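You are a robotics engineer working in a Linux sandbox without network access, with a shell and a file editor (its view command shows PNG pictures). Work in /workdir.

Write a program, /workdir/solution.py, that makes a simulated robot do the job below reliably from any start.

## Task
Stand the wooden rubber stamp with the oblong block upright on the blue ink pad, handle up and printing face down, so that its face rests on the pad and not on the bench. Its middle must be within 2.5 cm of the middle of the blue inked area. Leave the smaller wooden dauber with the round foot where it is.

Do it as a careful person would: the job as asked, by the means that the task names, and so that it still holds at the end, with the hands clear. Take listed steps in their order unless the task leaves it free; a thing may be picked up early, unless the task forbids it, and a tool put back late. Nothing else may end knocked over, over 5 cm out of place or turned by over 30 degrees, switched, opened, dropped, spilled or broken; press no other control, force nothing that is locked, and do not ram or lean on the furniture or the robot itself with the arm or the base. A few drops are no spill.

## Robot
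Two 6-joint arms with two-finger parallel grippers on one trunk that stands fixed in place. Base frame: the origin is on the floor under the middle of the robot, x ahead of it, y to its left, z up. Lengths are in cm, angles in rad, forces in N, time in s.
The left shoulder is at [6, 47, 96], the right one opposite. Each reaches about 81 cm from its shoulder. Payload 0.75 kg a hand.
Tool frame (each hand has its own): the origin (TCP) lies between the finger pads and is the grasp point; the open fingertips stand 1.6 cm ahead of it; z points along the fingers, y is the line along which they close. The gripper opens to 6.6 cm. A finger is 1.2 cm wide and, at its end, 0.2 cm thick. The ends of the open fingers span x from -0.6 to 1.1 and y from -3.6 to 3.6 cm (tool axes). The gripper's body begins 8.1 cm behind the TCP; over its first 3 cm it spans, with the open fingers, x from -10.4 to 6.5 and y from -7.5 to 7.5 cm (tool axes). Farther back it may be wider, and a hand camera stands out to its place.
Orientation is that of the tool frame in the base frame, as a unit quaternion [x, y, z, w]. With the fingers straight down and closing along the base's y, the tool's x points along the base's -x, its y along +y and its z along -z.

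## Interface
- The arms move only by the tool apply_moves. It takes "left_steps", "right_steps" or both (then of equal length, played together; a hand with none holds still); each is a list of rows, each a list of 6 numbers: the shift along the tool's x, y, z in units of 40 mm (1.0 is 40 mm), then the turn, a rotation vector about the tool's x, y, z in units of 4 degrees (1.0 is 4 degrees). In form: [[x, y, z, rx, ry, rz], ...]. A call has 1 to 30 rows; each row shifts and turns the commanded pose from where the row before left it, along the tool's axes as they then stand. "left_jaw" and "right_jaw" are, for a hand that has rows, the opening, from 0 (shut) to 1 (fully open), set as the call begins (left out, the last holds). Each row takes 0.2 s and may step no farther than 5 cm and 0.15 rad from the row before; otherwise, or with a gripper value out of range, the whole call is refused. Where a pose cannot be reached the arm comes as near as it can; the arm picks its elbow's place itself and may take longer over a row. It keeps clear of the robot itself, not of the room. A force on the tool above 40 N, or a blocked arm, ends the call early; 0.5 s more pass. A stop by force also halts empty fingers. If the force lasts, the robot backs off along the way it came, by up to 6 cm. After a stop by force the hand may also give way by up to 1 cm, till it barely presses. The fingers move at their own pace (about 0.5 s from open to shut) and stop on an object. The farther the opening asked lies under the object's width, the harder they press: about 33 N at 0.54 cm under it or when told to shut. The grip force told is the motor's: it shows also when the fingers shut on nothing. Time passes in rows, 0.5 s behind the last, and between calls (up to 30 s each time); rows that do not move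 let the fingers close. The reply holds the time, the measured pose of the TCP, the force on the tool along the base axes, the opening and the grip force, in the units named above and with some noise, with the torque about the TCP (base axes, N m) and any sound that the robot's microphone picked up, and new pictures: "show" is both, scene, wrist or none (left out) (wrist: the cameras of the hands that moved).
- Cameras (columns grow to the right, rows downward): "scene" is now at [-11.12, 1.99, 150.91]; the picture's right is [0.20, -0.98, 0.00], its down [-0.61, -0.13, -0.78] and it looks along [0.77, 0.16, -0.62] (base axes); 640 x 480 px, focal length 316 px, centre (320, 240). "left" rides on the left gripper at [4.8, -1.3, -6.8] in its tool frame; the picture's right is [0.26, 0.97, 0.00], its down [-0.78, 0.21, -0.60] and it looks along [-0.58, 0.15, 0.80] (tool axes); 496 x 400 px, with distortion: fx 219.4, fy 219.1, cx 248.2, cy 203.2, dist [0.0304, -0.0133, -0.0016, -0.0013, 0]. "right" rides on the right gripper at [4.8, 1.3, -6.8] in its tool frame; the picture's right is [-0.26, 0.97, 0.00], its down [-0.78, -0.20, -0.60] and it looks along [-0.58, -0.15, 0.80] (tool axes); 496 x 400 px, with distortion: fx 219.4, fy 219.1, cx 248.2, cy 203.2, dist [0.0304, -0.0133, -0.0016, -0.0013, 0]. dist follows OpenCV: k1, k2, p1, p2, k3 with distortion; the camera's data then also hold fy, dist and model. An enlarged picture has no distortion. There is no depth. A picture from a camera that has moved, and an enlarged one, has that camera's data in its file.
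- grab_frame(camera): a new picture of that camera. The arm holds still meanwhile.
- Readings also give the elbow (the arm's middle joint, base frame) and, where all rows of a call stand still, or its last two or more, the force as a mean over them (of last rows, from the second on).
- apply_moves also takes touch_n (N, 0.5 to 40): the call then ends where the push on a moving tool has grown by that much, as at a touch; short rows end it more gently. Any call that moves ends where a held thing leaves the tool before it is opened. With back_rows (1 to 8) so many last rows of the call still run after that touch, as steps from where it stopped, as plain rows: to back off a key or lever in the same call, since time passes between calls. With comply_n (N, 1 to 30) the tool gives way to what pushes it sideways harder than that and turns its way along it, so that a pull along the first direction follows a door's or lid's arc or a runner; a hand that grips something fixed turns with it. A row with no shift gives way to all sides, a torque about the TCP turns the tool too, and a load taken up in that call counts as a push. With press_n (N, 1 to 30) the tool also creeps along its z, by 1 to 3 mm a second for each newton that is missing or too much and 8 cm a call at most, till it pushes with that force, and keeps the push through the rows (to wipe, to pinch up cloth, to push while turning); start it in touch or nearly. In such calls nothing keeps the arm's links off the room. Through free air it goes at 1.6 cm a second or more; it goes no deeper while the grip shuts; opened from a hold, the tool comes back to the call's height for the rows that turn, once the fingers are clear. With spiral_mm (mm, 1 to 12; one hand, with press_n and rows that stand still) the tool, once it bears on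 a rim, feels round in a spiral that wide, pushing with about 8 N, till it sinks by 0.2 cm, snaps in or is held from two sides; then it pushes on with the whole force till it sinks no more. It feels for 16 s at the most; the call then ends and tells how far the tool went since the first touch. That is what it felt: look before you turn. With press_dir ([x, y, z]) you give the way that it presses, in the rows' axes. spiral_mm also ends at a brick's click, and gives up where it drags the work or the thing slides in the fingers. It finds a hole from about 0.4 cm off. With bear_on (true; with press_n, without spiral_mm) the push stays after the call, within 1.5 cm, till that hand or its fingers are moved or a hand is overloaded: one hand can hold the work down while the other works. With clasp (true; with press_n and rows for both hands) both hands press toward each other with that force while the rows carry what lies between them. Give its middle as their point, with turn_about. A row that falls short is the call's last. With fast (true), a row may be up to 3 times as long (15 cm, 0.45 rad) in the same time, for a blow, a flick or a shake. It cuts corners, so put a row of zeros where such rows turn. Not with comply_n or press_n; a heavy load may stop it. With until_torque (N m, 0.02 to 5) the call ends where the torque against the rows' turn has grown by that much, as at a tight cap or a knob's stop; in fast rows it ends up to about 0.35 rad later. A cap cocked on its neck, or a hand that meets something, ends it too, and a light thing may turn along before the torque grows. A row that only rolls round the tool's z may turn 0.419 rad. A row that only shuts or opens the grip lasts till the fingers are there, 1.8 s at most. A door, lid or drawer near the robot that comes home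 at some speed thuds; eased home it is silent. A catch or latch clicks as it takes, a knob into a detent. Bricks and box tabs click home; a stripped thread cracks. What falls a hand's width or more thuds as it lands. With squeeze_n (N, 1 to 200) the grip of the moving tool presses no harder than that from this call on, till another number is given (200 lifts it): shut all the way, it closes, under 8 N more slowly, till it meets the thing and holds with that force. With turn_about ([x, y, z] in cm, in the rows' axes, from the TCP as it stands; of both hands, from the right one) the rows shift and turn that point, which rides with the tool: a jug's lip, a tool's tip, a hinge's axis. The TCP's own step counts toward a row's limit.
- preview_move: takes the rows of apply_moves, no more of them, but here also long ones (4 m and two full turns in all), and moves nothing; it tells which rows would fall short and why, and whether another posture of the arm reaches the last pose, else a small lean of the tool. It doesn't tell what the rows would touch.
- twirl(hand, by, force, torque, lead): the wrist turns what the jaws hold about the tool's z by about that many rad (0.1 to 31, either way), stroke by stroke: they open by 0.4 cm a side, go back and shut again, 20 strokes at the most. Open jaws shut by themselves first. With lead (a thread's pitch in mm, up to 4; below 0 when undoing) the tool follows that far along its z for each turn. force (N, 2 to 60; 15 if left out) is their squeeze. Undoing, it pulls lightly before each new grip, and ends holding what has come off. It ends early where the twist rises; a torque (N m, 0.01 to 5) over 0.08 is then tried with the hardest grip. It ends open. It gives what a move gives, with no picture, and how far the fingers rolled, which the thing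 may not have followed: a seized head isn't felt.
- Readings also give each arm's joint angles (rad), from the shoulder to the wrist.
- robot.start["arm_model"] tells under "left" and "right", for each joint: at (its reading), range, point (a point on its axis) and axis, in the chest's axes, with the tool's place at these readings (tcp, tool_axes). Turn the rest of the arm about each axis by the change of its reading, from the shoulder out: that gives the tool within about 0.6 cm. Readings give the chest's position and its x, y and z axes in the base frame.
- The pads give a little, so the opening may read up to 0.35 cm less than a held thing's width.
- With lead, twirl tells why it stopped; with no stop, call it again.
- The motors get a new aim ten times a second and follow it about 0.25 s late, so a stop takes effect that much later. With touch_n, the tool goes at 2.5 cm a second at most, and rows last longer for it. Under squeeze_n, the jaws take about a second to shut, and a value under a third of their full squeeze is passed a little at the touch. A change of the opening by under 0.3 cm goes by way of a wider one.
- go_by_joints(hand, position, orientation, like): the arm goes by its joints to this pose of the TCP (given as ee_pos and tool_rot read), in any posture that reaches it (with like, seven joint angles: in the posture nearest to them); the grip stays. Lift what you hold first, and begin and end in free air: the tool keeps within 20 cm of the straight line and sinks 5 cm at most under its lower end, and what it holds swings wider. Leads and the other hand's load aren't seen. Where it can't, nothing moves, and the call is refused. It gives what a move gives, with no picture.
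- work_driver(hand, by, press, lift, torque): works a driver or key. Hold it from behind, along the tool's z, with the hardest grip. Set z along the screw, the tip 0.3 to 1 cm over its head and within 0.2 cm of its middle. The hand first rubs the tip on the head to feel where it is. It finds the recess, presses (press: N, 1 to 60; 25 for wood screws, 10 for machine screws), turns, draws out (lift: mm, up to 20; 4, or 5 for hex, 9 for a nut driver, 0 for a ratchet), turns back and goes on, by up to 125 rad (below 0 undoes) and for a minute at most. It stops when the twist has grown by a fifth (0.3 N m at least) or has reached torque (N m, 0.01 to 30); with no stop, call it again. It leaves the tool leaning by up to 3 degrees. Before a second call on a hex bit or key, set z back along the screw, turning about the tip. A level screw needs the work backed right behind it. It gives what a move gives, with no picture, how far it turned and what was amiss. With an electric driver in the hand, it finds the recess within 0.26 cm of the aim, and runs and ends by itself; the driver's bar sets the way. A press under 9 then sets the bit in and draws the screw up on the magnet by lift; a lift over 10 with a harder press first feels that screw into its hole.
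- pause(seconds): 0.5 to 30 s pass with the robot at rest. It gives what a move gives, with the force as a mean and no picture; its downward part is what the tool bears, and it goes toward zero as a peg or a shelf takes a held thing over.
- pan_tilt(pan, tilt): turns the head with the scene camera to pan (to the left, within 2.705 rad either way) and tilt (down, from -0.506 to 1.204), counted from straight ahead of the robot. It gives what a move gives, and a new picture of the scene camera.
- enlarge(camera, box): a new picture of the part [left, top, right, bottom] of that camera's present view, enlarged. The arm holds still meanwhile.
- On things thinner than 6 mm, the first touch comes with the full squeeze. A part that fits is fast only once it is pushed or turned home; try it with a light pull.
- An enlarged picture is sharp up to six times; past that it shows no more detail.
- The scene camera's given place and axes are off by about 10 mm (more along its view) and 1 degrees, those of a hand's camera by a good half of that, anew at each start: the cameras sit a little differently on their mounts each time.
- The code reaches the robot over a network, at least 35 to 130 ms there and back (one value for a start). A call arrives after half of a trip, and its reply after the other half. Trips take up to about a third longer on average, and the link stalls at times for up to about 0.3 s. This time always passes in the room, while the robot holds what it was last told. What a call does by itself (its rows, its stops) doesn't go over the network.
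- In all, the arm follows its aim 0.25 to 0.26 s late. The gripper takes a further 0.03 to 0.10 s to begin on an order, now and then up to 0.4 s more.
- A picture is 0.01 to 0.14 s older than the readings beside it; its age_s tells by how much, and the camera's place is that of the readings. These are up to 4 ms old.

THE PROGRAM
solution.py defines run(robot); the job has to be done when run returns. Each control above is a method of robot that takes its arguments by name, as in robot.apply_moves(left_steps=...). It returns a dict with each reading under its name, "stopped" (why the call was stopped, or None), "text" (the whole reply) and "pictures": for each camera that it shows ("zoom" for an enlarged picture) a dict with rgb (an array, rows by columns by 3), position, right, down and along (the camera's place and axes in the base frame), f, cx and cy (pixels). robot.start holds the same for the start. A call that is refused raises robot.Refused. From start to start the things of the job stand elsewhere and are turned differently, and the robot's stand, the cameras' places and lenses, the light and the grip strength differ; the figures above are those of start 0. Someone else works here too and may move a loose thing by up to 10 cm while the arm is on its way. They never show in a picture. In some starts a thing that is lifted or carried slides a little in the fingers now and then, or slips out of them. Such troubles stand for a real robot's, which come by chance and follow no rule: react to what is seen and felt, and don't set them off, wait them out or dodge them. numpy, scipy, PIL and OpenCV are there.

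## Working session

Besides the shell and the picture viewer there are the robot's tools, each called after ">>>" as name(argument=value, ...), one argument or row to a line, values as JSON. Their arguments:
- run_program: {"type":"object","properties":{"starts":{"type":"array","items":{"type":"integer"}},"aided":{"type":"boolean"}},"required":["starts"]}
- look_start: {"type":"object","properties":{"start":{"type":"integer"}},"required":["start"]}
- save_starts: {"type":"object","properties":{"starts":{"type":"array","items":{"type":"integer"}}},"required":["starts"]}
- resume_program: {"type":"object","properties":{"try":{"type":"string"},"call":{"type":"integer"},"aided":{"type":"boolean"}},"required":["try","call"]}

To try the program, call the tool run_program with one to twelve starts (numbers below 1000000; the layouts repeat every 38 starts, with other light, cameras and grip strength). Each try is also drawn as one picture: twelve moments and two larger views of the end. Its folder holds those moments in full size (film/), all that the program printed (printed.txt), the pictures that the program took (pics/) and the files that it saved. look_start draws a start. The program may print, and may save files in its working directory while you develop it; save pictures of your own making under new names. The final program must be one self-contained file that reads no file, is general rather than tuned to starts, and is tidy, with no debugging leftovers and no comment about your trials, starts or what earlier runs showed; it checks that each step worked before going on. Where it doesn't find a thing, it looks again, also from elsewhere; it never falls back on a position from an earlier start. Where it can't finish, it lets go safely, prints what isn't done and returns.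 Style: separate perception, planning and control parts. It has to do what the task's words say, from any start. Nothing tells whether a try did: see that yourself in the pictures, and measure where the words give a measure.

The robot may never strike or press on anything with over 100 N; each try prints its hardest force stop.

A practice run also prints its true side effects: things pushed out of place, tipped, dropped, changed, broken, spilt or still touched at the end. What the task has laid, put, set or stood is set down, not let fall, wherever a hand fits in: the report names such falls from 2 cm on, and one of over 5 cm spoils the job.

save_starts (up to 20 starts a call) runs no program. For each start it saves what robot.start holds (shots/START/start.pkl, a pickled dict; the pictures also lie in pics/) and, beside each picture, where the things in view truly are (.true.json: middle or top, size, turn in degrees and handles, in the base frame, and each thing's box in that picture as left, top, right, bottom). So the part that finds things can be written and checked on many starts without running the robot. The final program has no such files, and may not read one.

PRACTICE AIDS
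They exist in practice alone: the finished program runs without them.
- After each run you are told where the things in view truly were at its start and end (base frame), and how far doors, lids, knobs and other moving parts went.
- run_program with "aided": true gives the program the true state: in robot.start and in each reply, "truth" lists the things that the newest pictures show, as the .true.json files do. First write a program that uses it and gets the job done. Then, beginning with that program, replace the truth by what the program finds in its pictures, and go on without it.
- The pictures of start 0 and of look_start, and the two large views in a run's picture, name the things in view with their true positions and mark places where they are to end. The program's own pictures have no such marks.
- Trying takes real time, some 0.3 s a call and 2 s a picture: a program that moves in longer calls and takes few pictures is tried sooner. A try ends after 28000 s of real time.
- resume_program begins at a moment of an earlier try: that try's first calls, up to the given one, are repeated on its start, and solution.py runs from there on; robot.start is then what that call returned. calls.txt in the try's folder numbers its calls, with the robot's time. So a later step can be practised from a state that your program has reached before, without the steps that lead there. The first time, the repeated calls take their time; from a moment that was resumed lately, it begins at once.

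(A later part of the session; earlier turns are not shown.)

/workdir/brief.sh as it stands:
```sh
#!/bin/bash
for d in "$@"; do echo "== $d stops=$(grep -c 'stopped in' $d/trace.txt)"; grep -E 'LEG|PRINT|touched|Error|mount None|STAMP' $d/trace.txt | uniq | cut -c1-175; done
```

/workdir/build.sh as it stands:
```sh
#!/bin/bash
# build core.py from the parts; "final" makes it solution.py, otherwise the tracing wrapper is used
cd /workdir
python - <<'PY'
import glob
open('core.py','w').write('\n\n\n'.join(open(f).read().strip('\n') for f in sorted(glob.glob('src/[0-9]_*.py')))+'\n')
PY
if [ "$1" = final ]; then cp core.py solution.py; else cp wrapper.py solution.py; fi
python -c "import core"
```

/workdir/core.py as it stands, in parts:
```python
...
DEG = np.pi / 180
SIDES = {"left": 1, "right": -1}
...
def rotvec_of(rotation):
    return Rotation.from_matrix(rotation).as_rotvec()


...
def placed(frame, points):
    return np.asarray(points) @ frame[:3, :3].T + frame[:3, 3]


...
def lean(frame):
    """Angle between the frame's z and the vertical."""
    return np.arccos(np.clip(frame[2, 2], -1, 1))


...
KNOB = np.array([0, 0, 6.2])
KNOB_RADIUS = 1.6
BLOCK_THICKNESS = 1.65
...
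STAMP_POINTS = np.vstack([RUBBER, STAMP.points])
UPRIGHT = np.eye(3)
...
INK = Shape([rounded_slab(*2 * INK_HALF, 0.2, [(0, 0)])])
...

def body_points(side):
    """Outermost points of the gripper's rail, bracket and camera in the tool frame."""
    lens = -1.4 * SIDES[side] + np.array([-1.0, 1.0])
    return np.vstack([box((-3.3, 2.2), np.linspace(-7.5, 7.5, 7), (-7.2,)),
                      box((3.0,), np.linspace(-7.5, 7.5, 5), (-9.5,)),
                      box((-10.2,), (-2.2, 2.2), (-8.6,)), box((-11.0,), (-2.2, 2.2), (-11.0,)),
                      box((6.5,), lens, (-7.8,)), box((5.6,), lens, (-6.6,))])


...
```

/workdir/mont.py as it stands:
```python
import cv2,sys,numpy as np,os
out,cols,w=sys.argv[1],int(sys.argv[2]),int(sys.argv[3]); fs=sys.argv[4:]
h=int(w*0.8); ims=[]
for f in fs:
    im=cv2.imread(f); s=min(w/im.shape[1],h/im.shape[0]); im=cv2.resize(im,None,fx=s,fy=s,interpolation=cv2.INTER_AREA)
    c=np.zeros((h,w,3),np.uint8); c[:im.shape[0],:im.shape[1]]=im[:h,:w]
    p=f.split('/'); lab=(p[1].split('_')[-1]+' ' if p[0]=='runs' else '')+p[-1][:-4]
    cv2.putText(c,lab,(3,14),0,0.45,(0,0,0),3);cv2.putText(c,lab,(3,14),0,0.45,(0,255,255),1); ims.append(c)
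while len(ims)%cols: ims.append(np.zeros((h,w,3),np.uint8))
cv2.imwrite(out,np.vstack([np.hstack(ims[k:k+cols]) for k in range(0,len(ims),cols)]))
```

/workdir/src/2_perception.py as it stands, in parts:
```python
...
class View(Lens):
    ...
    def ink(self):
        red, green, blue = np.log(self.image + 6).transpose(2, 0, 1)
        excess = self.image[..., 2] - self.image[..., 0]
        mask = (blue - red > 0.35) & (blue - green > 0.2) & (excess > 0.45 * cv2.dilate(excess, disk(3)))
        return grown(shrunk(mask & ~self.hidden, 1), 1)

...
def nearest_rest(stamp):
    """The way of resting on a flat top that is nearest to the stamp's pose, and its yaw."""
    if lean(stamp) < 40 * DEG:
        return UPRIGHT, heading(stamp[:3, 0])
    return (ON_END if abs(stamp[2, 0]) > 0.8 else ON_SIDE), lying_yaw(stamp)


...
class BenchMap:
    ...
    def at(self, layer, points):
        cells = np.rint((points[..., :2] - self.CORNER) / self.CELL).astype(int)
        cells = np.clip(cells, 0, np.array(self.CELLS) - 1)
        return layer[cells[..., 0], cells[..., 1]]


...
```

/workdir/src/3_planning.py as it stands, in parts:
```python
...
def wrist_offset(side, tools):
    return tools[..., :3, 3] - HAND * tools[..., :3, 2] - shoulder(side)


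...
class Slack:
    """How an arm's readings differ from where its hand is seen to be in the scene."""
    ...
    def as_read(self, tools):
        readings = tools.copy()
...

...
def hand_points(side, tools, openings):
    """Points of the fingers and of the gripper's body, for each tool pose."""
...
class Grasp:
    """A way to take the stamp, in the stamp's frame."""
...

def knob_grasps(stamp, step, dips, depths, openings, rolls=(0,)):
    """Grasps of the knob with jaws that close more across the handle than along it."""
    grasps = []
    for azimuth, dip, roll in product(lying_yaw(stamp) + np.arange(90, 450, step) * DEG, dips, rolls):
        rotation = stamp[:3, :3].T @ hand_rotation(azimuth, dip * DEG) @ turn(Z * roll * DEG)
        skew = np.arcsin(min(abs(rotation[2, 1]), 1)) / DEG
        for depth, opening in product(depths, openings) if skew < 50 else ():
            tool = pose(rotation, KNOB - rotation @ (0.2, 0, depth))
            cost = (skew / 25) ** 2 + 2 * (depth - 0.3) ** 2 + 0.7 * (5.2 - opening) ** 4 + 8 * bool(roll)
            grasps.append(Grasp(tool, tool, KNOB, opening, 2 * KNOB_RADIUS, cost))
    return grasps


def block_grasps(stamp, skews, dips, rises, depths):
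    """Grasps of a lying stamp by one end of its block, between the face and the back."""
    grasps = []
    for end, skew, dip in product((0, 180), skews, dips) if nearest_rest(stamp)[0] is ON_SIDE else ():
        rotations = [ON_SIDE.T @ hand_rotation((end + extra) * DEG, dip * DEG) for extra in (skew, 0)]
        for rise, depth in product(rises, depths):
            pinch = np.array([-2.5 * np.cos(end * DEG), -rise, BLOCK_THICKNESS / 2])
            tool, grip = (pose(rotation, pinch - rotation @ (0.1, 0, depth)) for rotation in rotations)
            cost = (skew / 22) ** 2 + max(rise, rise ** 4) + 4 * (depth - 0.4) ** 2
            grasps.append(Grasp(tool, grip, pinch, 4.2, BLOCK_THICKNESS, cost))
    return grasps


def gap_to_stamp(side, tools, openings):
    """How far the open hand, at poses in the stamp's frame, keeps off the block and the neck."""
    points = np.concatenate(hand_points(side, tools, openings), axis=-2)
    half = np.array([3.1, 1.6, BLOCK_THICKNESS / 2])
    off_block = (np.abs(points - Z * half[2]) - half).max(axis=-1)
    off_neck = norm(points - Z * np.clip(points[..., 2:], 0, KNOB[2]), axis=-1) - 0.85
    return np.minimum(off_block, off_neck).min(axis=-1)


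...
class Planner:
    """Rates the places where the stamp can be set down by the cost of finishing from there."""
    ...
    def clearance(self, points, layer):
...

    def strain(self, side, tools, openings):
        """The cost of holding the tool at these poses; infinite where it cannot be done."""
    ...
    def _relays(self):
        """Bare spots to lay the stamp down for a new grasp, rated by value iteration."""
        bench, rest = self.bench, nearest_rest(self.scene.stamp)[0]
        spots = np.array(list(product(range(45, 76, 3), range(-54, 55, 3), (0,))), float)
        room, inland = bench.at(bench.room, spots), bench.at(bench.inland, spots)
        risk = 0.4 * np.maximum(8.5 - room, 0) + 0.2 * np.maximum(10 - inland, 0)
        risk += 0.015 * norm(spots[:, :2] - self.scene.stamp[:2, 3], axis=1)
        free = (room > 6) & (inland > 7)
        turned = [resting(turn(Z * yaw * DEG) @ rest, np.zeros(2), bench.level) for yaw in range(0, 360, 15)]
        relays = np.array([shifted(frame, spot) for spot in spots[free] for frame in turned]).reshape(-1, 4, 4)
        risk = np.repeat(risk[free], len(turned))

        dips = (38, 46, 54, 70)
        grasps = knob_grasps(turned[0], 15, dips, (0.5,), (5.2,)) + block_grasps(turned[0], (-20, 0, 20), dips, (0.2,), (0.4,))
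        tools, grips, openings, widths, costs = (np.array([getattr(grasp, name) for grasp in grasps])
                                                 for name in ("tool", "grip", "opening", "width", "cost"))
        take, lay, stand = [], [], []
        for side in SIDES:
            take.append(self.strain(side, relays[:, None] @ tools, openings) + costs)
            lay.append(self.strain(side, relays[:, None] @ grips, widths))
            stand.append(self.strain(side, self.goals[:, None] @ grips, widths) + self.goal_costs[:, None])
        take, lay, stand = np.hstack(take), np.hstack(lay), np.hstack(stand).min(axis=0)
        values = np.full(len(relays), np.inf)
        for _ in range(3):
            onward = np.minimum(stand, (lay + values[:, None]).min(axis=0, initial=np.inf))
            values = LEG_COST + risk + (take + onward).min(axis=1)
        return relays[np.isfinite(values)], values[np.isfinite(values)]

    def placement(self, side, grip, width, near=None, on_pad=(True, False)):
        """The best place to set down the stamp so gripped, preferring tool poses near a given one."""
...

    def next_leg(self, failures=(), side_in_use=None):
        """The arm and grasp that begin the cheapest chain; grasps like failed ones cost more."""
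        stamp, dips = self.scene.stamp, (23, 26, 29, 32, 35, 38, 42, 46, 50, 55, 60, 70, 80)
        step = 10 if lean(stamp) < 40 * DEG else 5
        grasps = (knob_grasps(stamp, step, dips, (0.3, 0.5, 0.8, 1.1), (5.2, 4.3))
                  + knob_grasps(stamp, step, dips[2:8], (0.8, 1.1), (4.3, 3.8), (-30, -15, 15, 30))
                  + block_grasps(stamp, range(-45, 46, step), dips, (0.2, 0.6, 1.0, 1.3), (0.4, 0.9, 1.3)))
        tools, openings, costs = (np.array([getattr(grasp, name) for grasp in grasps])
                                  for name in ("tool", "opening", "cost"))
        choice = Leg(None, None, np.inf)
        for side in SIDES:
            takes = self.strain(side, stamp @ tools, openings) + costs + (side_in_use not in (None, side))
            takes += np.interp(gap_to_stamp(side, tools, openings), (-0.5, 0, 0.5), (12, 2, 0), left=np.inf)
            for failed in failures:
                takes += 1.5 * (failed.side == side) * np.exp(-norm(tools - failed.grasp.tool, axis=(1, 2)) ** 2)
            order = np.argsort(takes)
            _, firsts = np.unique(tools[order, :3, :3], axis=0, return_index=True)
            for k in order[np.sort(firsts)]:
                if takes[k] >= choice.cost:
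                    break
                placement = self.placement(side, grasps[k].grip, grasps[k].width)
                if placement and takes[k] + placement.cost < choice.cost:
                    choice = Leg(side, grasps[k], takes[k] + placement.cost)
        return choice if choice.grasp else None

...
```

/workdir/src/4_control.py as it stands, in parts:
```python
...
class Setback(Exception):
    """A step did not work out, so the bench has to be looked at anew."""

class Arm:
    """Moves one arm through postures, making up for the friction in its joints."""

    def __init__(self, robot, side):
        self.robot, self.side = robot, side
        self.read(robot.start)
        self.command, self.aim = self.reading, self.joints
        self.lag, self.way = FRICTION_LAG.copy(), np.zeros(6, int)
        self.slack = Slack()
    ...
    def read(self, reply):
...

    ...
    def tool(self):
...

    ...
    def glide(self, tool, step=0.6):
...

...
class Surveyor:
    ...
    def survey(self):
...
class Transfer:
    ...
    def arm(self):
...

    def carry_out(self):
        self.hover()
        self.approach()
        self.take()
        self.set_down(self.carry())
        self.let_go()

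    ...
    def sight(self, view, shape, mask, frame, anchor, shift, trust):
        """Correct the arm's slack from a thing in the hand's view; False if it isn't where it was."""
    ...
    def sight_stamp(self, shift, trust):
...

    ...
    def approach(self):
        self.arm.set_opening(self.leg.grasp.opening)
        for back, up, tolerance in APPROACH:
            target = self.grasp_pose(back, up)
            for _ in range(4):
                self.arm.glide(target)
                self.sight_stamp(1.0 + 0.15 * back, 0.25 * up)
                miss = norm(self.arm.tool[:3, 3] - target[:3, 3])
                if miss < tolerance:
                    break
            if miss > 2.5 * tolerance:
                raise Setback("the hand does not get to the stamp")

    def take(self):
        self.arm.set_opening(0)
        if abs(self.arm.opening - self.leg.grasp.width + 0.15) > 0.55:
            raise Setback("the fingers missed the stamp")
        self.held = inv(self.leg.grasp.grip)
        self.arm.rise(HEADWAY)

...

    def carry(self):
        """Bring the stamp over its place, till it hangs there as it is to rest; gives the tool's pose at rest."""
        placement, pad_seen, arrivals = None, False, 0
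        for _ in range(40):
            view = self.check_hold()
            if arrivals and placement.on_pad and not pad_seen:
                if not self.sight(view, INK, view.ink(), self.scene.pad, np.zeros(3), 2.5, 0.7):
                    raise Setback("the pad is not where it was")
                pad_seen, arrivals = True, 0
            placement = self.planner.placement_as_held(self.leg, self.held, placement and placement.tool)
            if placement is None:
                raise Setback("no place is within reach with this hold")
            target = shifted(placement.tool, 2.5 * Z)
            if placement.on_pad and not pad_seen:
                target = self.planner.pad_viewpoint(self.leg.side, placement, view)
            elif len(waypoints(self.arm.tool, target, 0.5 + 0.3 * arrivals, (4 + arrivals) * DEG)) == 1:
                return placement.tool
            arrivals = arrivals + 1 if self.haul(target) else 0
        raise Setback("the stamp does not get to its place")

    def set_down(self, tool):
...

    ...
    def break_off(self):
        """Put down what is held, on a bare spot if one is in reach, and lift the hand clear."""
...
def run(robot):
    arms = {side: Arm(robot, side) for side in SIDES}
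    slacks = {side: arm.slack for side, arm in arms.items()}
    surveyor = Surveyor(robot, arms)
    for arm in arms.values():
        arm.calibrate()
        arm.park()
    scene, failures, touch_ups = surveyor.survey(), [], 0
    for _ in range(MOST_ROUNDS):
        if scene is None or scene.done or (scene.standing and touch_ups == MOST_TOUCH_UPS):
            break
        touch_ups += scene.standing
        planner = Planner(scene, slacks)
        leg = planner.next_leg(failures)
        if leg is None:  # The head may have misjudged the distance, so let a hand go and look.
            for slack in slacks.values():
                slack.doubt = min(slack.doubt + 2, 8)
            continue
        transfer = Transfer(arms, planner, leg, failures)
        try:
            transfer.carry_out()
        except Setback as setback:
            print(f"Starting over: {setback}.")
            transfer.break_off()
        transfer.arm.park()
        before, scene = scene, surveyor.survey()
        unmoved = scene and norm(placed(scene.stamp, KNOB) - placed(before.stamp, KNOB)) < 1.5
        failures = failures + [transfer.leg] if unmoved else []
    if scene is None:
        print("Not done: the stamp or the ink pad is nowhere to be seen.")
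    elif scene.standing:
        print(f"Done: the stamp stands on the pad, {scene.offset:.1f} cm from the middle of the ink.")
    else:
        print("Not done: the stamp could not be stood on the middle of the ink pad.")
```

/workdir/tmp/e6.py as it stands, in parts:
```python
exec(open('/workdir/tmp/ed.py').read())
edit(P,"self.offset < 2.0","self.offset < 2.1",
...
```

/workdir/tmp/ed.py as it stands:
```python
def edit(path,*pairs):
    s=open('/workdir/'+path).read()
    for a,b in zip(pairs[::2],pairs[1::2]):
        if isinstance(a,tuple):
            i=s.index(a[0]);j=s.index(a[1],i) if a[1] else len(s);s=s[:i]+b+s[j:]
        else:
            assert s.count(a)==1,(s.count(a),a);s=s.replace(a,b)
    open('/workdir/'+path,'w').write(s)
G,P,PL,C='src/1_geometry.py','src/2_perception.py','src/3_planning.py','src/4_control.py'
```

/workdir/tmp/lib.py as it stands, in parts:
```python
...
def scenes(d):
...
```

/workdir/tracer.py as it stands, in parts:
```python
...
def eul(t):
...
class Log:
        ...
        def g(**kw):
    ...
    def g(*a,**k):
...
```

```bash
cd /workdir && ./brief.sh runs/016_start57 | head -32 | cut -c1-160; for s in 57 51 46 67; do echo "-- $s"; grep -B3 'PRINT Starting over: the pad' runs/016_start$s/trace.txt | grep  'track\|held' | cut -c1-140 | head -6; done; python mont.py tmp/a.png 3 520 $(for s in 57 51 46 67; do grep -B1 'PRINT Starting over: the pad' runs/016_start$s/trace.txt | grep -o 'track#[0-9]*' | head -2 | while read t; do printf "runs/016_start$s/ov_%03dp.jpg " ${t#track#}; done; done)
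```

```text
== runs/016_start57 stops=0
PRINT scramble off
  STAMP match 0.907 mid [63.37 -0.06 86.49] yaw 4 tilt 87 roll 1
  LEG left knob cost 6.1 (grasp 3.1) open 4.3 [63.05  2.41 87.1 ] az-46 dip42 roll-0 -> PAD [57.08  3.55 92.4 ] az-23 dip37 roll126 [0.7s]
  LEG left knob cost 6.5 (grasp 3.1) open 4.3 [63.05  2.41 87.1 ] az-46 dip42 roll-0 -> PAD [57.08  3.59 92.4 ] az-28 dip37 roll126 [0.8s]
PRINT Starting over: the hand does not get to the stamp.
  STAMP match 0.913 mid [65.58 -0.98 86.56] yaw -18 tilt 85 roll -1
  LEG right block cost 6.3 (grasp 1.5) open 4.2 [61.97 -3.22 87.62] az1 dip37 roll6 -> relay [ 64.29 -45.93  87.56] az60 dip38 roll0 [0.7s]
    touched at 0.64
  STAMP match 0.952 mid [ 63.8  -43.48  86.26] yaw 56 tilt 90 roll 0
  LEG right knob cost 0.4 (grasp 0.1) open 5.2 [ 61.79 -42.13  86.8 ] az-39 dip55 roll-0 -> PAD [57.12  3.42 92.36] az22 dip35 roll-174 [0.6s]
PRINT Starting over: the stamp is not where it was.
  STAMP match 0.947 mid [ 71.73 -41.31  86.29] yaw 59 tilt 90 roll 0
  LEG right knob cost 0.4 (grasp 0.1) open 5.2 [ 69.67 -40.04  86.83] az-36 dip55 roll0 -> PAD [57.09  3.42 92.39] az22 dip35 roll-174 [0.5s]
    touched at -0.19
  STAMP match 0.935 mid [56.3   4.37 89.89] yaw 109 tilt 0 roll -0
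  LEG right knob cost 0.0 (grasp 0.0) open 5.2 [56.13  4.29 92.5 ] az25 dip26 roll0 -> PAD [57.49  3.53 92.51] az20 dip26 roll0 [0.2s]
  LEG right knob cost 0.0 (grasp 0.0) open 5.2 [56.21  4.19 92.49] az65 dip23 roll0 -> PAD [57.56  3.42 92.5 ] az60 dip23 roll0 [0.3s]
  LEG right knob cost 0.0 (grasp 0.0) open 5.2 [56.21  4.19 92.49] az65 dip23 roll0 -> PAD [57.56  3.42 92.5 ] az60 dip23 roll0 [0.2s]
PRINT Starting over: the pad is not where it was.
    touched at 0.07
  STAMP match 0.901 mid [ 68.46 -39.33  88.54] yaw 91 tilt 0 roll -0
  LEG right knob cost 0.0 (grasp 0.0) open 5.2 [ 68.28 -39.42  91.14] az27 dip23 roll0 -> PAD [57.41  3.51 92.56] az24 dip23 roll-0 [0.3s]
  LEG right knob cost 0.1 (grasp 0.0) open 5.2 [ 68.35 -39.5   91.14] az57 dip23 roll0 -> PAD [57.5   3.41 92.56] az64 dip23 roll-0 [0.4s]
  LEG right knob cost 0.0 (grasp 0.0) open 5.2 [ 68.28 -39.42  91.14] az27 dip23 roll0 -> PAD [57.42  3.49 92.56] az29 dip23 roll0 [0.3s]
PRINT Starting over: the pad is not where it was.
    touched at -0.50
  STAMP match 0.900 mid [ 69.18 -41.32  88.56] yaw 30 tilt 0 roll 0
  LEG right knob cost 0.0 (grasp 0.0) open 5.2 [ 69.07 -41.2   91.18] az-46 dip29 roll0 -> PAD [57.44  3.52 92.58] az26 dip29 roll0 [0.4s]
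  LEG right knob cost 0.0 (grasp 0.0) open 5.2 [ 69.07 -41.2   91.18] az-46 dip29 roll0 -> PAD [57.44  3.53 92.58] az21 dip29 roll0 [0.3s]
PRINT Starting over: the pad is not where it was.
    touched at 0.03
-- 57
    held#175 match 0.937 pinch [ 0.5  -0.05  0.25] twist [-0.02  0.04  0.03]
    track#175 pad match 0.000 at [ 9.56 -0.23  7.35] jump [0. 0. 0.] twist [0. 0. 0.]
    held#215 match 0.941 pinch [ 0.35 -0.07  0.3 ] twist [-0.03 -0.    0.03]
    track#215 pad match 0.000 at [9.83 2.23 6.4 ] jump [0. 0. 0.] twist [0. 0. 0.]
    held#253 match 0.924 pinch [ 0.11 -0.07  0.31] twist [-0.02 -0.06  0.09]
    track#253 pad match 0.000 at [8.6  1.92 7.71] jump [0. 0. 0.] twist [0. 0. 0.]
-- 51
    held#122 match 0.846 pinch [ 0.51 -0.05  0.23] twist [ 0.   -0.11  0.11]
    track#122 pad match 0.000 at [ 7.36  3.43 11.02] jump [0. 0. 0.] twist [0. 0. 0.]
-- 46
    held#71 match 0.934 pinch [1.45 0.14 0.75] twist [-0.04 -0.03  0.13]
    track#71 pad match 0.000 at [10.74 -2.08  2.58] jump [0. 0. 0.] twist [0. 0. 0.]
    held#111 match 0.940 pinch [0.31 0.1  0.47] twist [ 0.07 -0.03 -0.02]
    track#111 pad match 0.000 at [10.81 -1.89  2.59] jump [0. 0. 0.] twist [0. 0. 0.]
-- 67
    held#67 match 0.958 pinch [0.35 0.02 0.15] twist [ 0.08 -0.07 -0.3 ]
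    track#67 pad match 0.000 at [ 9.02 -2.73  6.44] jump [0. 0. 0.] twist [0. 0. 0.]
```

View /workdir/tmp/a.png

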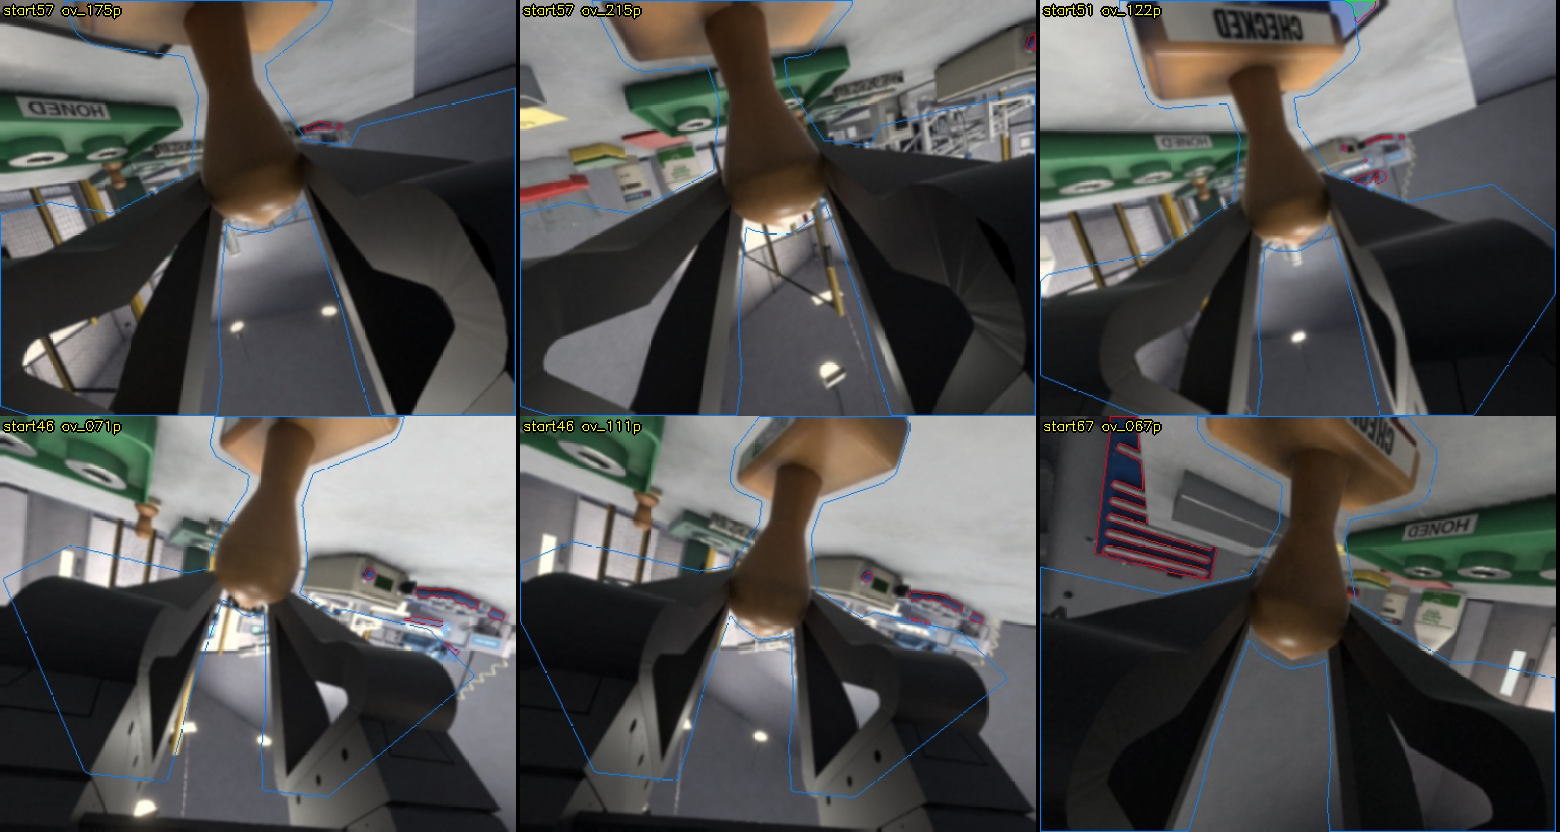

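```bash
cd /workdir && ./brief.sh runs/016_start59 | cut -c1-160; grep -v 'err \[\|slack' runs/016_start59/trace.txt | sed -n '14,$p' | grep -B2 'TRUE pad' | cut -c1-120; f=$(ls runs/016_start59/ov_*.jpg | head -1); python mont.py tmp/a.png 3 520 $f $(grep -B4 -m1 -- '-- take' runs/016_start59/trace.txt | grep -o 'track#[0-9]*' | tail -1 | while read t; do printf "runs/016_start59/ov_%03d.jpg " ${t#track#}; done) $(grep -m1 -o 'held#[0-9]*' runs/016_start59/trace.txt | while read t; do printf "runs/016_start59/ov_%03d.jpg " ${t#held#}; done); echo; grep -m1 -B32 'does not get to' runs/016_start57/trace.txt | grep -v 'slack' | cut -c1-130
```

```text
== runs/016_start59 stops=0
PRINT scramble pad
  STAMP match 0.907 mid [68.13 -3.79 86.7 ] yaw -3 tilt 92 roll -14
  LEG right block cost 11.8 (grasp 5.3) open 4.2 [65.37 -7.14 89.05] az43 dip41 roll10 -> relay [ 62.14 -42.93  87.67] az75 dip29 roll0 [0.6s]
  LEG right block cost 12.3 (grasp 5.3) open 4.2 [65.37 -7.14 89.05] az43 dip41 roll10 -> relay [ 61.05 -43.35  87.67] az60 dip29 roll0 [0.6s]
    touched at 0.98
  STAMP match 0.935 mid [ 60.07 -39.3   86.36] yaw 69 tilt 90 roll -0
  LEG right knob cost 0.3 (grasp 0.1) open 5.2 [ 57.77 -38.4   86.89] az-21 dip50 roll-0 -> PAD [56.47 -2.52 92.52] az49 dip41 roll-180 [0.6s]
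  LEG right knob cost 0.2 (grasp 0.1) open 5.2 [ 57.74 -38.39  86.87] az-21 dip46 roll-0 -> PAD [56.48 -2.51 92.55] az49 dip45 roll-180 [0.6s]
PRINT Starting over: TEST drop.
  STAMP match 0.892 mid [60.94  3.23 87.1 ] yaw -12 tilt 101 roll -6
  LEG left knob cost 3.6 (grasp 2.0) open 5.2 [61.29  5.69 87.13] az-67 dip38 roll-0 -> PAD [56.41 -2.18 92.36] az-9 dip31 roll139 [1.0s]
  LEG left knob cost 3.7 (grasp 2.0) open 5.2 [61.29  5.69 87.13] az-67 dip38 roll-0 -> PAD [56.41 -2.13 92.36] az-14 dip31 roll139 [0.8s]
    touched at 0.90
  STAMP match 0.925 mid [57.5  -1.92 89.97] yaw 110 tilt 0 roll 0
PRINT Done: the stamp stands on the pad, 0.4 cm from the middle of the ink.
      #33 t47.0 r rows4 p[66.18, -7.58, 88.75] F[-17  -9   2] w1.60/25 
      TRUE stamp [66.3, -3.0, 88.0] 38.0 82 85.5
      TRUE pad [57.0, -2.9, 86.4] -36.0
--
      #82 t121.8 r rows4 p[56.73, -3.49, 94.4] F[-5 -4  2] w4.54/0 
      TRUE stamp [60.6, 2.5, 87.4] -17.0 104 84.7
      TRUE pad [57.1, -2.8, 86.4] -36.0
--
      #107 t162.4 l rows4 p[61.61, 4.83, 88.42] F[-18  12   6] w5.19/0 
      TRUE stamp [60.8, 2.6, 87.4] -11.0 103 84.7
      TRUE pad [57.1, -2.9, 86.4] -36.0
--
      #109 t163.7 l rows2 p[60.71, 4.1, 88.24] F[ 23 -12  -8] w5.19/0 
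      TRUE stamp [60.8, 2.6, 87.4] -10.0 103 84.7
      TRUE pad [57.0, -2.9, 86.4] -36.0
--
      #111 t165.2 l rows3 p[60.9, 4.73, 88.06] F[ 17 -10  -6] w5.19/0 
      TRUE stamp [60.8, 2.7, 87.4] -10.0 103 84.7
      TRUE pad [57.1, -2.8, 86.4] -36.0
--
      #113 t166.4 l rows2 p[61.2, 5.18, 88.21] F[12 -7 -6] w5.19/0 
      TRUE stamp [60.8, 3.1, 87.4] -8.0 102 84.7
      TRUE pad [57.3, -2.6, 86.4] -35.0

      #25 t40.1 l rows3 p[60.02, 1.46, 91.1] F[ 27 -21  -3] w4.30/0 
        err [-0.18 -0.21 -0.06] dq [-3  3 -3 -2  2  5] way [1 0 1 0 0 1] lag [ -1  40 -12  -3  14   1]
    track#26 stamp match 0.952 at [1.61 0.23 4.83] jump [-0.05 -0.06  0.05] twist [-0.05 -0.03 -0.12]
      #27 t42.3 l rows7 p[61.29, 0.23, 88.55] F[-26  20   0] w4.30/0 
        err [-0.05 -0.17 -0.04] dq [-2  4 -2 -9 -6 13] way [0 1 0 1 1 0] lag [  0  -2   2 -12   3   9]
    track#28 stamp match 0.946 at [0.77 0.11 1.73] jump [-0.14 -0.04 -0.08] twist [ 0.44  0.83 -1.11]
      #29 t44.0 l rows4 p[61.77, -0.07, 87.84] F[-27  21   3] w4.30/0 
      TRUE stamp [62.1, -1.7, 86.8] 1.0 86 84.9
        err [0.01 0.02 0.53] dq [ 0 -7 -2  5  6 -7] way [0 1 0 1 1 0] lag [ 0 -9  0 -7  9  2]
    track#30 stamp match 0.942 at [0.18 0.3  1.21] jump [-0.42  0.32  0.36] twist [2.17 1.86 0.32]
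      #31 t45.5 l rows3 p[62.34, -0.42, 87.54] F[-28  22   3] w4.30/0 
      TRUE stamp [62.7, -2.2, 86.8] -7.0 85 84.9
        err [-0.02 -0.16  0.15] dq [-2  1 -5 -1 -1 -1] way [1 1 0 1 1 0] lag [-4 -8 -4 -9  8  2]
      TRUE stamp [62.7, -2.2, 86.8] -8.0 85 84.9
    track#32 stamp match 0.944 at [-0.02  0.38  0.96] jump [-0.41  0.24  0.44] twist [2.68 3.17 2.79]
      #33 t47.0 l rows3 p[62.95, -0.42, 87.22] F[-29  21   2] w4.30/0 
      TRUE stamp [63.2, -2.3, 86.8] -12.0 85 84.9
        err [-0.    0.1  -0.18] dq [  0   5  -6  10   8 -10] way [1 1 0 1 1 0] lag [ -4  -3 -10   1  16  -9]
    track#34 stamp match 0.952 at [-0.38  0.33  0.82] jump [-0.39  0.4   0.38] twist [ 0.05  3.76 -0.92]
      #35 t48.4 l rows3 p[63.66, -0.49, 87.08] F[-29  21   1] w4.30/0 
      TRUE stamp [63.9, -2.4, 86.8] -16.0 85 84.9
      TRUE pad [56.4, 1.7, 86.4] -87.0
        err [ 0.09  0.1  -0.34] dq [ 1  8 -2 -5 -4 -1] way [1 1 0 0 1 1] lag [ -3   5 -13  -8  12   0]
      TRUE stamp [63.9, -2.4, 86.8] -17.0 85 84.9
    track#36 stamp match 0.948 at [-0.72  0.38  0.97] jump [-0.61  0.51  0.65] twist [-0.33  4.95 -0.92]
PRINT Starting over: the hand does not get to the stamp.
```

View /workdir/tmp/a.png

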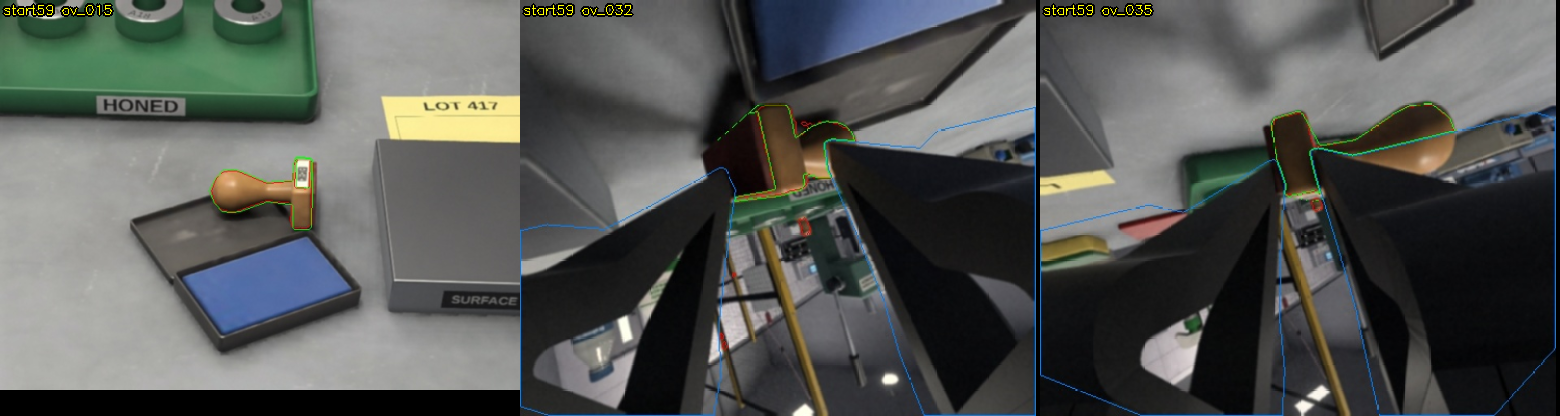

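```bash
cd /workdir && cat > tmp/g1.py <<'E'
exec(open('/workdir/tmp/lib.py').read())
k,sc,ts,tp=next(scenes('runs/016_start59'))
sl={s:Slack() for s in SIDES}
for s in sl.values(): s.shift=np.array(tp['top'])-sc.pad[:3,3]+(0.6,0,0);s.doubt=0.3
pl=Planner(sc,sl);b=sc.bench;st=sc.stamp
print(ts,tp)
for skew in range(0,46,10):
  G=block_grasps(st,(skew,),(23,26,29,32,35,38,42,46,50),(0.2,0.6,1.0),(0.4,));G=[g for g in G if (st@g.tool)[0,2]>0]
  T=st@np.array([g.tool for g in G]);c=pl.strain('right',T,4.2);gp=gap_to_stamp('right',inv(st)@T,np.full(len(G),4.2))
  P=[pl.placement('right',g.grip,g.width) for g in G];pc=np.array([p.cost if p else np.inf for p in P]);gc=np.array([g.cost for g in G])
  for k in np.argsort(c+pc+gc)[:2]:
    f,bd=hand_points('right',T[k],4.2)
    print(skew,G[k].pinch,eul(T[k]),'take %.1f grasp %.1f gap %.1f place %.1f'%(c[k],gc[k],gp[k],pc[k]),'reach %.1f'%norm(wrist_offset('right',sl['right'].as_read(T[k]))),'%.1f %.1f %.1f'%(pl.clearance(f,b.heights),pl.clearance(bd,b.heights),pl.clearance(bd,b.wide_heights)))
E
python tmp/g1.py
```

```text
{'name': 'rubber stamp', 'centre': [68.0, -4.4, 87.1], 'size': [6.2, 3.2, 7.8], 'yaw': -5.0, 'tilt': 94, 'foot_top_z': [84.5, 89.7], 'handles': [[68.1, -2.3, 87.0]]} {'name': 'ink pad', 'top': [59.0, -4.7, 86.4], 'size': [9.6, 5.8], 'yaw': -62.0}
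0 [-2.5  -0.2   0.82] [65.36 -6.7  87.93] az-4 dip37 roll-3 take inf grasp 0.2 gap 0.4 place inf reach 60.2 -1.4 1.3 1.3
0 [-2.5  -0.6   0.82] [65.46 -6.7  88.32] az-4 dip37 roll-3 take inf grasp 0.6 gap 0.5 place inf reach 60.3 -1.0 1.7 1.6
10 [-2.5  -0.2   0.82] [65.36 -6.76 87.93] az7 dip38 roll0 take inf grasp 0.4 gap 0.5 place inf reach 58.2 -1.5 1.4 1.4
10 [-2.5  -0.6   0.82] [65.46 -6.75 88.32] az7 dip38 roll0 take inf grasp 0.8 gap 0.6 place inf reach 58.3 -1.1 1.8 1.8
20 [-2.5  -0.2   0.82] [65.37 -6.82 87.93] az19 dip37 roll4 take inf grasp 1.0 gap 0.1 place inf reach 56.7 -1.6 1.4 1.3
20 [-2.5  -0.6   0.82] [65.47 -6.81 88.32] az19 dip37 roll4 take inf grasp 1.4 gap 0.2 place inf reach 56.8 -1.2 1.8 1.7
30 [-2.5  -0.2   0.82] [65.39 -6.87 87.92] az30 dip36 roll7 take inf grasp 2.1 gap -0.3 place inf reach 55.9 -1.6 1.9 -0.4
30 [-2.5  -0.6   0.82] [65.49 -6.86 88.31] az30 dip36 roll7 take 7.7 grasp 2.5 gap -0.1 place inf reach 56.0 -0.1 1.8 -0.1
40 [-2.5  -1.    0.82] [65.68 -6.87 88.74] az44 dip47 roll11 take 1.2 grasp 4.3 gap -0.2 place 4.1 reach 59.2 0.6 2.0 2.0
40 [-2.5  -1.    0.82] [65.67 -6.88 88.73] az44 dip44 roll10 take 1.3 grasp 4.3 gap -0.1 place 4.5 reach 58.3 0.4 1.6 1.6
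```

```bash
cd /workdir && python - <<'E'
exec(open('/workdir/tmp/ed.py').read())
edit(G,"def body_points(side):",'''def between_pads(point):
    """Whether a point in the tool frame lies well inside the outline of the finger pads."""
    behind_tips = 1.6 - point[2]
    return behind_tips > 0.5 and abs(point[0] - 0.18) < 0.1 + 0.27 * behind_tips and abs(point[1]) < 0.7


def body_points(side):''')
edit(PL,'''        for rise, depth in product(rises, depths):
''','''        for rise, depth, opening in product(rises, depths, openings):
''',"def block_grasps(stamp, skews, dips, rises, depths):","def block_grasps(stamp, skews, dips, rises, depths, openings):",
'''4 * (depth - 0.4) ** 2
            grasps.append(Grasp(tool, grip, pinch, 4.2, BLOCK_THICKNESS, cost))''','''4 * (depth - 0.4) ** 2 + (4.2 - opening)
            grasps.append(Grasp(tool, grip, pinch, opening, BLOCK_THICKNESS, cost))''',
'''        grasps = knob_grasps(turned[0], 15, dips, (0.5,), (5.2,)) + block_grasps(turned[0], (-20, 0, 20), dips, (0.2,), (0.4,))
        tools, grips, openings, widths, costs = (np.array([getattr(grasp, name) for grasp in grasps])
                                                 for name in ("tool", "grip", "opening", "width", "cost"))
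''','''        grasps = (knob_grasps(turned[0], 15, dips, (0.5,), (5.2,))
                  + block_grasps(turned[0], (-20, 0, 20), dips, (0.2,), (0.4,), (4.2,)))
        tools, grips, openings, widths, costs = columns(grasps, "tool", "grip", "opening", "width", "cost")
''',
'''(0.4, 0.9, 1.3))
        tools, openings, costs = (np.array([getattr(grasp, name) for grasp in grasps])
                                  for name in ("tool", "opening", "cost"))
'''.replace("1.3))\n","1.3)))\n"),'''(0.4, 0.9, 1.3), (4.2, 3.2)))
        tools, grips, openings, costs = columns(grasps, "tool", "grip", "opening", "cost")
        costs = costs + 20 * self.shoving(stamp @ tools @ inv(grips))
''',
'''    def next_leg(self,''','''    def shoving(self, squared):
        """How much the stamp would run into higher ground if the closing fingers swung it to these poses."""
        points = STAMP_POINTS[::8]
        before = self.bench.at(self.bench.heights, placed(self.scene.stamp, points))
        after = self.bench.at(self.bench.heights, points @ squared[:, :3, :3].swapaxes(1, 2) + squared[:, None, :3, 3])
        return np.maximum(after - before, 0).mean(axis=1)

    def next_leg(self,''',
'''keeps off the block and the neck."""''','''keeps off the block and the handle."""''',
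'''    off_neck = norm(points - Z * np.clip(points[..., 2:], 0, KNOB[2]), axis=-1) - 0.85
    return np.minimum(off_block, off_neck).min(axis=-1)''','''    off_axis = norm(points - Z * np.clip(points[..., 2:], 0, KNOB[2]), axis=-1)
    off_handle = off_axis - np.interp(points[..., 2], (3.55, 5.7), (0.8, KNOB_RADIUS))
    return np.minimum(off_block, off_handle).min(axis=-1)''',
'''def knob_grasps(''','''def columns(grasps, *names):
    return [np.array([getattr(grasp, name) for grasp in grasps]) for name in names]


def knob_grasps(''',
'''    """Grasps of the knob with jaws that close more across the handle than along it."""
    grasps = []
''','''    """Grasps of the knob with jaws that close more across the handle than along it.

    A standing stamp is best taken steeply, so that the hand camera sees what is under it.
    """
    grasps, least_dip = [], 60 if nearest_rest(stamp)[0] is UPRIGHT else 0
''',
'''        for depth, opening in product(depths, openings) if skew < 50 else ():
''','''        awkwardness = (skew / 25) ** 2 + 8 * bool(roll) + max(least_dip - dip, 0) / 20
        for depth, opening in product(depths, openings) if skew < 50 else ():
''',"cost = (skew / 25) ** 2 + 2 * (depth - 0.3) ** 2 + 0.7 * (5.2 - opening) ** 4 + 8 * bool(roll)","cost = awkwardness + 2 * (depth - 0.3) ** 2 + 0.7 * (5.2 - opening) ** 4")
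edit(C,'''class Arm:''','''class PadMissed(Setback):
    """The hand did not see the pad where the head had seen it."""


class Arm:''',
'''    def carry_out(self):
''','''    def carry_out(self, pad_confirmed):
''',"self.set_down(self.carry())","self.set_down(self.carry(pad_confirmed))",
('''            for _ in range(4):
                self.arm.glide(target)''','    def take(self):'),'''            for attempt in range(4):
                self.arm.glide(target)
                self.sight_stamp(1.0 + 0.15 * back, 0.25 * up)
                miss = norm(self.arm.tool[:3, 3] - target[:3, 3])
                pinch = placed(inv(self.arm.tool) @ self.scene.stamp, self.leg.grasp.pinch)
                if miss < tolerance or (attempt and between_pads(pinch)):
                    break
            else:
                if miss > 2.5 * tolerance:
                    raise Setback("the hand does not get to the stamp")

''',
"    def carry(self):","    def carry(self, pad_confirmed):",
'''        placement, pad_seen, arrivals = None, False, 0
''','''        placement, arrivals = None, 0
        pad_seen = lean(self.scene.stamp) < 20 * DEG and self.scene.offset < 7  # Then the stamp marked its place.
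''',
'''                if not self.sight(view, INK, view.ink(), self.scene.pad, np.zeros(3), 2.5, 0.7):
                    raise Setback("the pad is not where it was")
''','''                if not (self.sight(view, INK, view.ink(), self.scene.pad, np.zeros(3), 2.5, 0.7) or pad_confirmed):
                    raise PadMissed("the hand does not see the pad where it was")
''',
'''    scene, failures, touch_ups = surveyor.survey(), [], 0
''','''    scene, failures, touch_ups, pad_confirmed = surveyor.survey(), [], 0, False
''',"transfer.carry_out()","transfer.carry_out(pad_confirmed)",
'''            transfer.break_off()
''','''            transfer.break_off()
            pad_confirmed |= isinstance(setback, PadMissed)  # by the head, in the survey that follows
''')
E
./build.sh; cat > tmp/plans.py <<'E'
exec(open('/workdir/tmp/lib.py').read())
from multiprocessing import Pool
D={}
for d in sorted(glob.glob('runs/0*/log.pkl')): D[int(d.split('start')[1].split('/')[0])%38]=d[:-8]
def one(n):
    k,sc,ts,tp=next(scenes(D[n]));sl={s:Slack() for s in SIDES}
    for s in sl.values(): s.shift=np.array(tp['top'])-sc.pad[:3,3]+(0.6,-0.5,-0.5);s.doubt=0.3
    pl=Planner(sc,sl);t=time.time();l=pl.next_leg();t=time.time()-t;g=l.grasp;p=pl.placement(l.side,g.grip,g.width);T=sc.stamp@g.tool;f,bd=hand_points(l.side,T,g.opening);b=sc.bench
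    return '%2d %s %s cost %4.1f g %.1f op %.1f depth %.1f rise %.1f sq %2.0f shove %.2f gap %.1f tips %.1f body %.1f %s -> %s %.1fs'%(n,l.side[0],'knob ' if g.width>2 else 'block',l.cost,g.cost,g.opening,placed(inv(g.tool),g.pinch)[2],-g.pinch[1],norm(rotvec_of((inv(g.tool)@g.grip)[:3,:3]))/DEG,pl.shoving((T@inv(g.grip))[None])[0],gap_to_stamp(l.side,g.tool,g.opening),pl.clearance(f,b.heights),pl.clearance(bd,b.heights),eul(T).split(']')[1],'PAD' if p.on_pad else 'relay',t)
print(*Pool(2).map(one,sorted(D),1),sep='\n')
E
python tmp/plans.py
```

```text
 0 l knob  cost  0.7 g 0.2 op 5.2 depth 0.5 rise -0.0 sq  0 shove 0.00 gap 1.2 tips 0.5 body 2.1  az-80 dip42 roll0 -> PAD 0.7s
 1 r knob  cost  2.8 g 1.5 op 5.2 depth 0.8 rise -0.0 sq  0 shove 0.00 gap 0.9 tips 0.5 body 2.8  az-3 dip38 roll-0 -> PAD 1.4s
 2 l knob  cost  0.1 g 0.1 op 5.2 depth 0.5 rise -0.0 sq  0 shove 0.00 gap 1.2 tips 0.5 body 2.8  az-99 dip42 roll0 -> PAD 0.7s
 3 l knob  cost  5.8 g 1.6 op 4.3 depth 0.8 rise -0.0 sq  0 shove 0.00 gap 0.6 tips 0.3 body 2.1  az-53 dip60 roll-0 -> PAD 0.8s
 4 r block cost  4.9 g 0.2 op 4.2 depth 0.4 rise 0.2 sq  0 shove 0.00 gap 0.7 tips 0.5 body 3.6  az-1 dip50 roll-0 -> relay 1.0s
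 5 l knob  cost  0.9 g 0.7 op 5.2 depth 0.5 rise -0.0 sq  0 shove 0.00 gap 1.0 tips 0.6 body 4.1  az-70 dip46 roll-0 -> PAD 0.7s
 6 l knob  cost  0.1 g 0.1 op 5.2 depth 0.5 rise -0.0 sq  0 shove 0.00 gap 1.2 tips 0.5 body 3.0  az-91 dip46 roll-0 -> PAD 0.7s
 7 l block cost  4.5 g 0.2 op 4.2 depth 0.4 rise 0.2 sq  0 shove 0.00 gap 0.7 tips 0.5 body 3.6  az-38 dip50 roll-0 -> relay 0.9s
 8 r block cost  5.8 g 0.2 op 4.2 depth 0.4 rise 0.2 sq  0 shove 0.00 gap 0.7 tips 0.5 body 3.0  az-1 dip46 roll-0 -> relay 0.9s
 9 l knob  cost  2.2 g 1.1 op 5.2 depth 0.5 rise -0.0 sq  0 shove 0.00 gap 0.9 tips 0.5 body 1.9  az-64 dip42 roll-0 -> PAD 0.7s
10 r block cost  5.1 g 0.3 op 4.2 depth 0.4 rise 0.2 sq  5 shove 0.00 gap 0.8 tips 0.5 body 2.4  az5 dip42 roll0 -> relay 0.8s
11 r block cost  6.1 g 0.3 op 4.2 depth 0.4 rise 0.2 sq  5 shove 0.00 gap 0.8 tips 0.5 body 2.4  az4 dip42 roll0 -> relay 0.8s
12 r block cost  6.2 g 0.2 op 4.2 depth 0.4 rise 0.2 sq  0 shove 0.00 gap 0.8 tips 0.5 body 4.4  az-1 dip55 roll-0 -> relay 1.2s
13 r block cost  5.4 g 0.7 op 4.2 depth 0.4 rise 0.6 sq  5 shove 0.00 gap 0.7 tips 0.8 body 2.6  az8 dip39 roll5 -> relay 0.7s
14 l knob  cost  4.7 g 1.5 op 5.2 depth 0.5 rise -0.0 sq  0 shove 0.00 gap 0.8 tips 0.5 body 3.7  az-60 dip42 roll-0 -> PAD 1.2s
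15 l knob  cost  2.5 g 1.1 op 5.2 depth 0.5 rise -0.0 sq  0 shove 0.00 gap 0.9 tips 0.6 body 1.3  az-66 dip38 roll-0 -> PAD 1.0s
16 r knob  cost  5.7 g 0.5 op 5.2 depth 0.8 rise -0.0 sq  0 shove 0.00 gap 1.1 tips 0.7 body 2.5  az79 dip60 roll0 -> relay 0.8s
17 r block cost  4.7 g 0.2 op 4.2 depth 0.4 rise 0.2 sq  0 shove 0.00 gap 0.7 tips 0.5 body 2.5  az0 dip46 roll-0 -> relay 1.1s
18 r block cost  8.9 g 2.0 op 4.2 depth 0.9 rise 0.2 sq 20 shove 0.00 gap 0.6 tips 0.9 body 1.8  az20 dip38 roll-0 -> relay 0.8s
19 l knob  cost  6.8 g 3.1 op 4.3 depth 0.5 rise -0.0 sq  0 shove 0.00 gap 0.0 tips 0.5 body 1.2  az-46 dip42 roll-0 -> PAD 0.8s
20 l knob  cost  0.2 g 0.1 op 5.2 depth 0.5 rise -0.0 sq  0 shove 0.00 gap 1.2 tips 0.5 body 2.8  az-85 dip46 roll0 -> PAD 0.7s
21 r block cost  9.8 g 3.0 op 3.2 depth 0.9 rise 0.2 sq 20 shove 0.04 gap 0.4 tips 1.6 body 3.7  az20 dip49 roll4 -> relay 0.7s
22 l knob  cost  2.8 g 0.7 op 5.2 depth 0.5 rise -0.0 sq  0 shove 0.00 gap 1.0 tips 0.5 body 1.4  az-63 dip42 roll-0 -> PAD 0.8s
23 l knob  cost  2.5 g 1.5 op 5.2 depth 0.8 rise -0.0 sq  0 shove 0.00 gap 0.9 tips 0.7 body 1.8  az-67 dip46 roll-0 -> PAD 0.9s
24 l knob  cost  2.1 g 1.1 op 5.2 depth 0.5 rise -0.0 sq  0 shove 0.00 gap 0.9 tips 0.5 body 2.4  az-64 dip42 roll0 -> PAD 0.7s
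25 l knob  cost  1.9 g 1.1 op 5.2 depth 0.5 rise -0.0 sq  0 shove 0.00 gap 1.0 tips 0.4 body 2.8  az-59 dip42 roll0 -> PAD 0.7s
26 l knob  cost  2.7 g 0.2 op 5.2 depth 0.5 rise -0.0 sq  0 shove 0.00 gap 1.2 tips 0.5 body 4.0  az-68 dip46 roll0 -> PAD 1.0s
27 l knob  cost  5.7 g 3.2 op 5.2 depth 1.1 rise -0.0 sq  0 shove 0.00 gap 0.7 tips 0.5 body 1.1  az-58 dip35 roll0 -> PAD 0.6s
28 r block cost  6.0 g 0.6 op 4.2 depth 0.4 rise 0.6 sq  0 shove 0.00 gap 0.5 tips 0.7 body 2.1  az9 dip37 roll4 -> relay 1.0s
29 r block cost  4.9 g 0.2 op 4.2 depth 0.4 rise 0.2 sq  0 shove 0.00 gap 0.7 tips 0.5 body 3.0  az-1 dip46 roll-0 -> relay 1.0s
30 l knob  cost  2.2 g 1.5 op 5.2 depth 0.5 rise -0.0 sq  0 shove 0.00 gap 0.8 tips 0.6 body 1.8  az-61 dip38 roll0 -> PAD 0.8s
31 l knob  cost  5.2 g 3.1 op 5.2 depth 0.8 rise -0.0 sq  0 shove 0.00 gap 0.5 tips 0.8 body 1.4  az-51 dip35 roll0 -> PAD 1.0s
32 l knob  cost  5.3 g 3.1 op 5.2 depth 0.8 rise -0.0 sq  0 shove 0.00 gap 0.5 tips 0.7 body 1.8  az-66 dip46 roll-0 -> PAD 0.8s
33 l knob  cost  0.1 g 0.1 op 5.2 depth 0.5 rise -0.0 sq  0 shove 0.00 gap 1.3 tips 0.5 body 5.6  az-60 dip60 roll-0 -> PAD 0.7s
34 l knob  cost  0.3 g 0.1 op 5.2 depth 0.5 rise -0.0 sq  0 shove 0.00 gap 1.2 tips 0.5 body 4.1  az-90 dip46 roll0 -> PAD 0.7s
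35 l knob  cost  2.5 g 1.1 op 5.2 depth 0.5 rise -0.0 sq  0 shove 0.00 gap 0.9 tips 0.6 body 1.8  az-65 dip38 roll-0 -> PAD 0.8s
36 l knob  cost  1.6 g 0.4 op 5.2 depth 0.5 rise -0.0 sq  0 shove 0.00 gap 1.1 tips 0.5 body 1.6  az-73 dip46 roll-0 -> PAD 0.7s
37 r block cost  7.4 g 0.4 op 4.2 depth 0.4 rise 0.2 sq 10 shove 0.00 gap 0.7 tips 0.5 body 2.0  az9 dip42 roll-0 -> relay 0.7s
```

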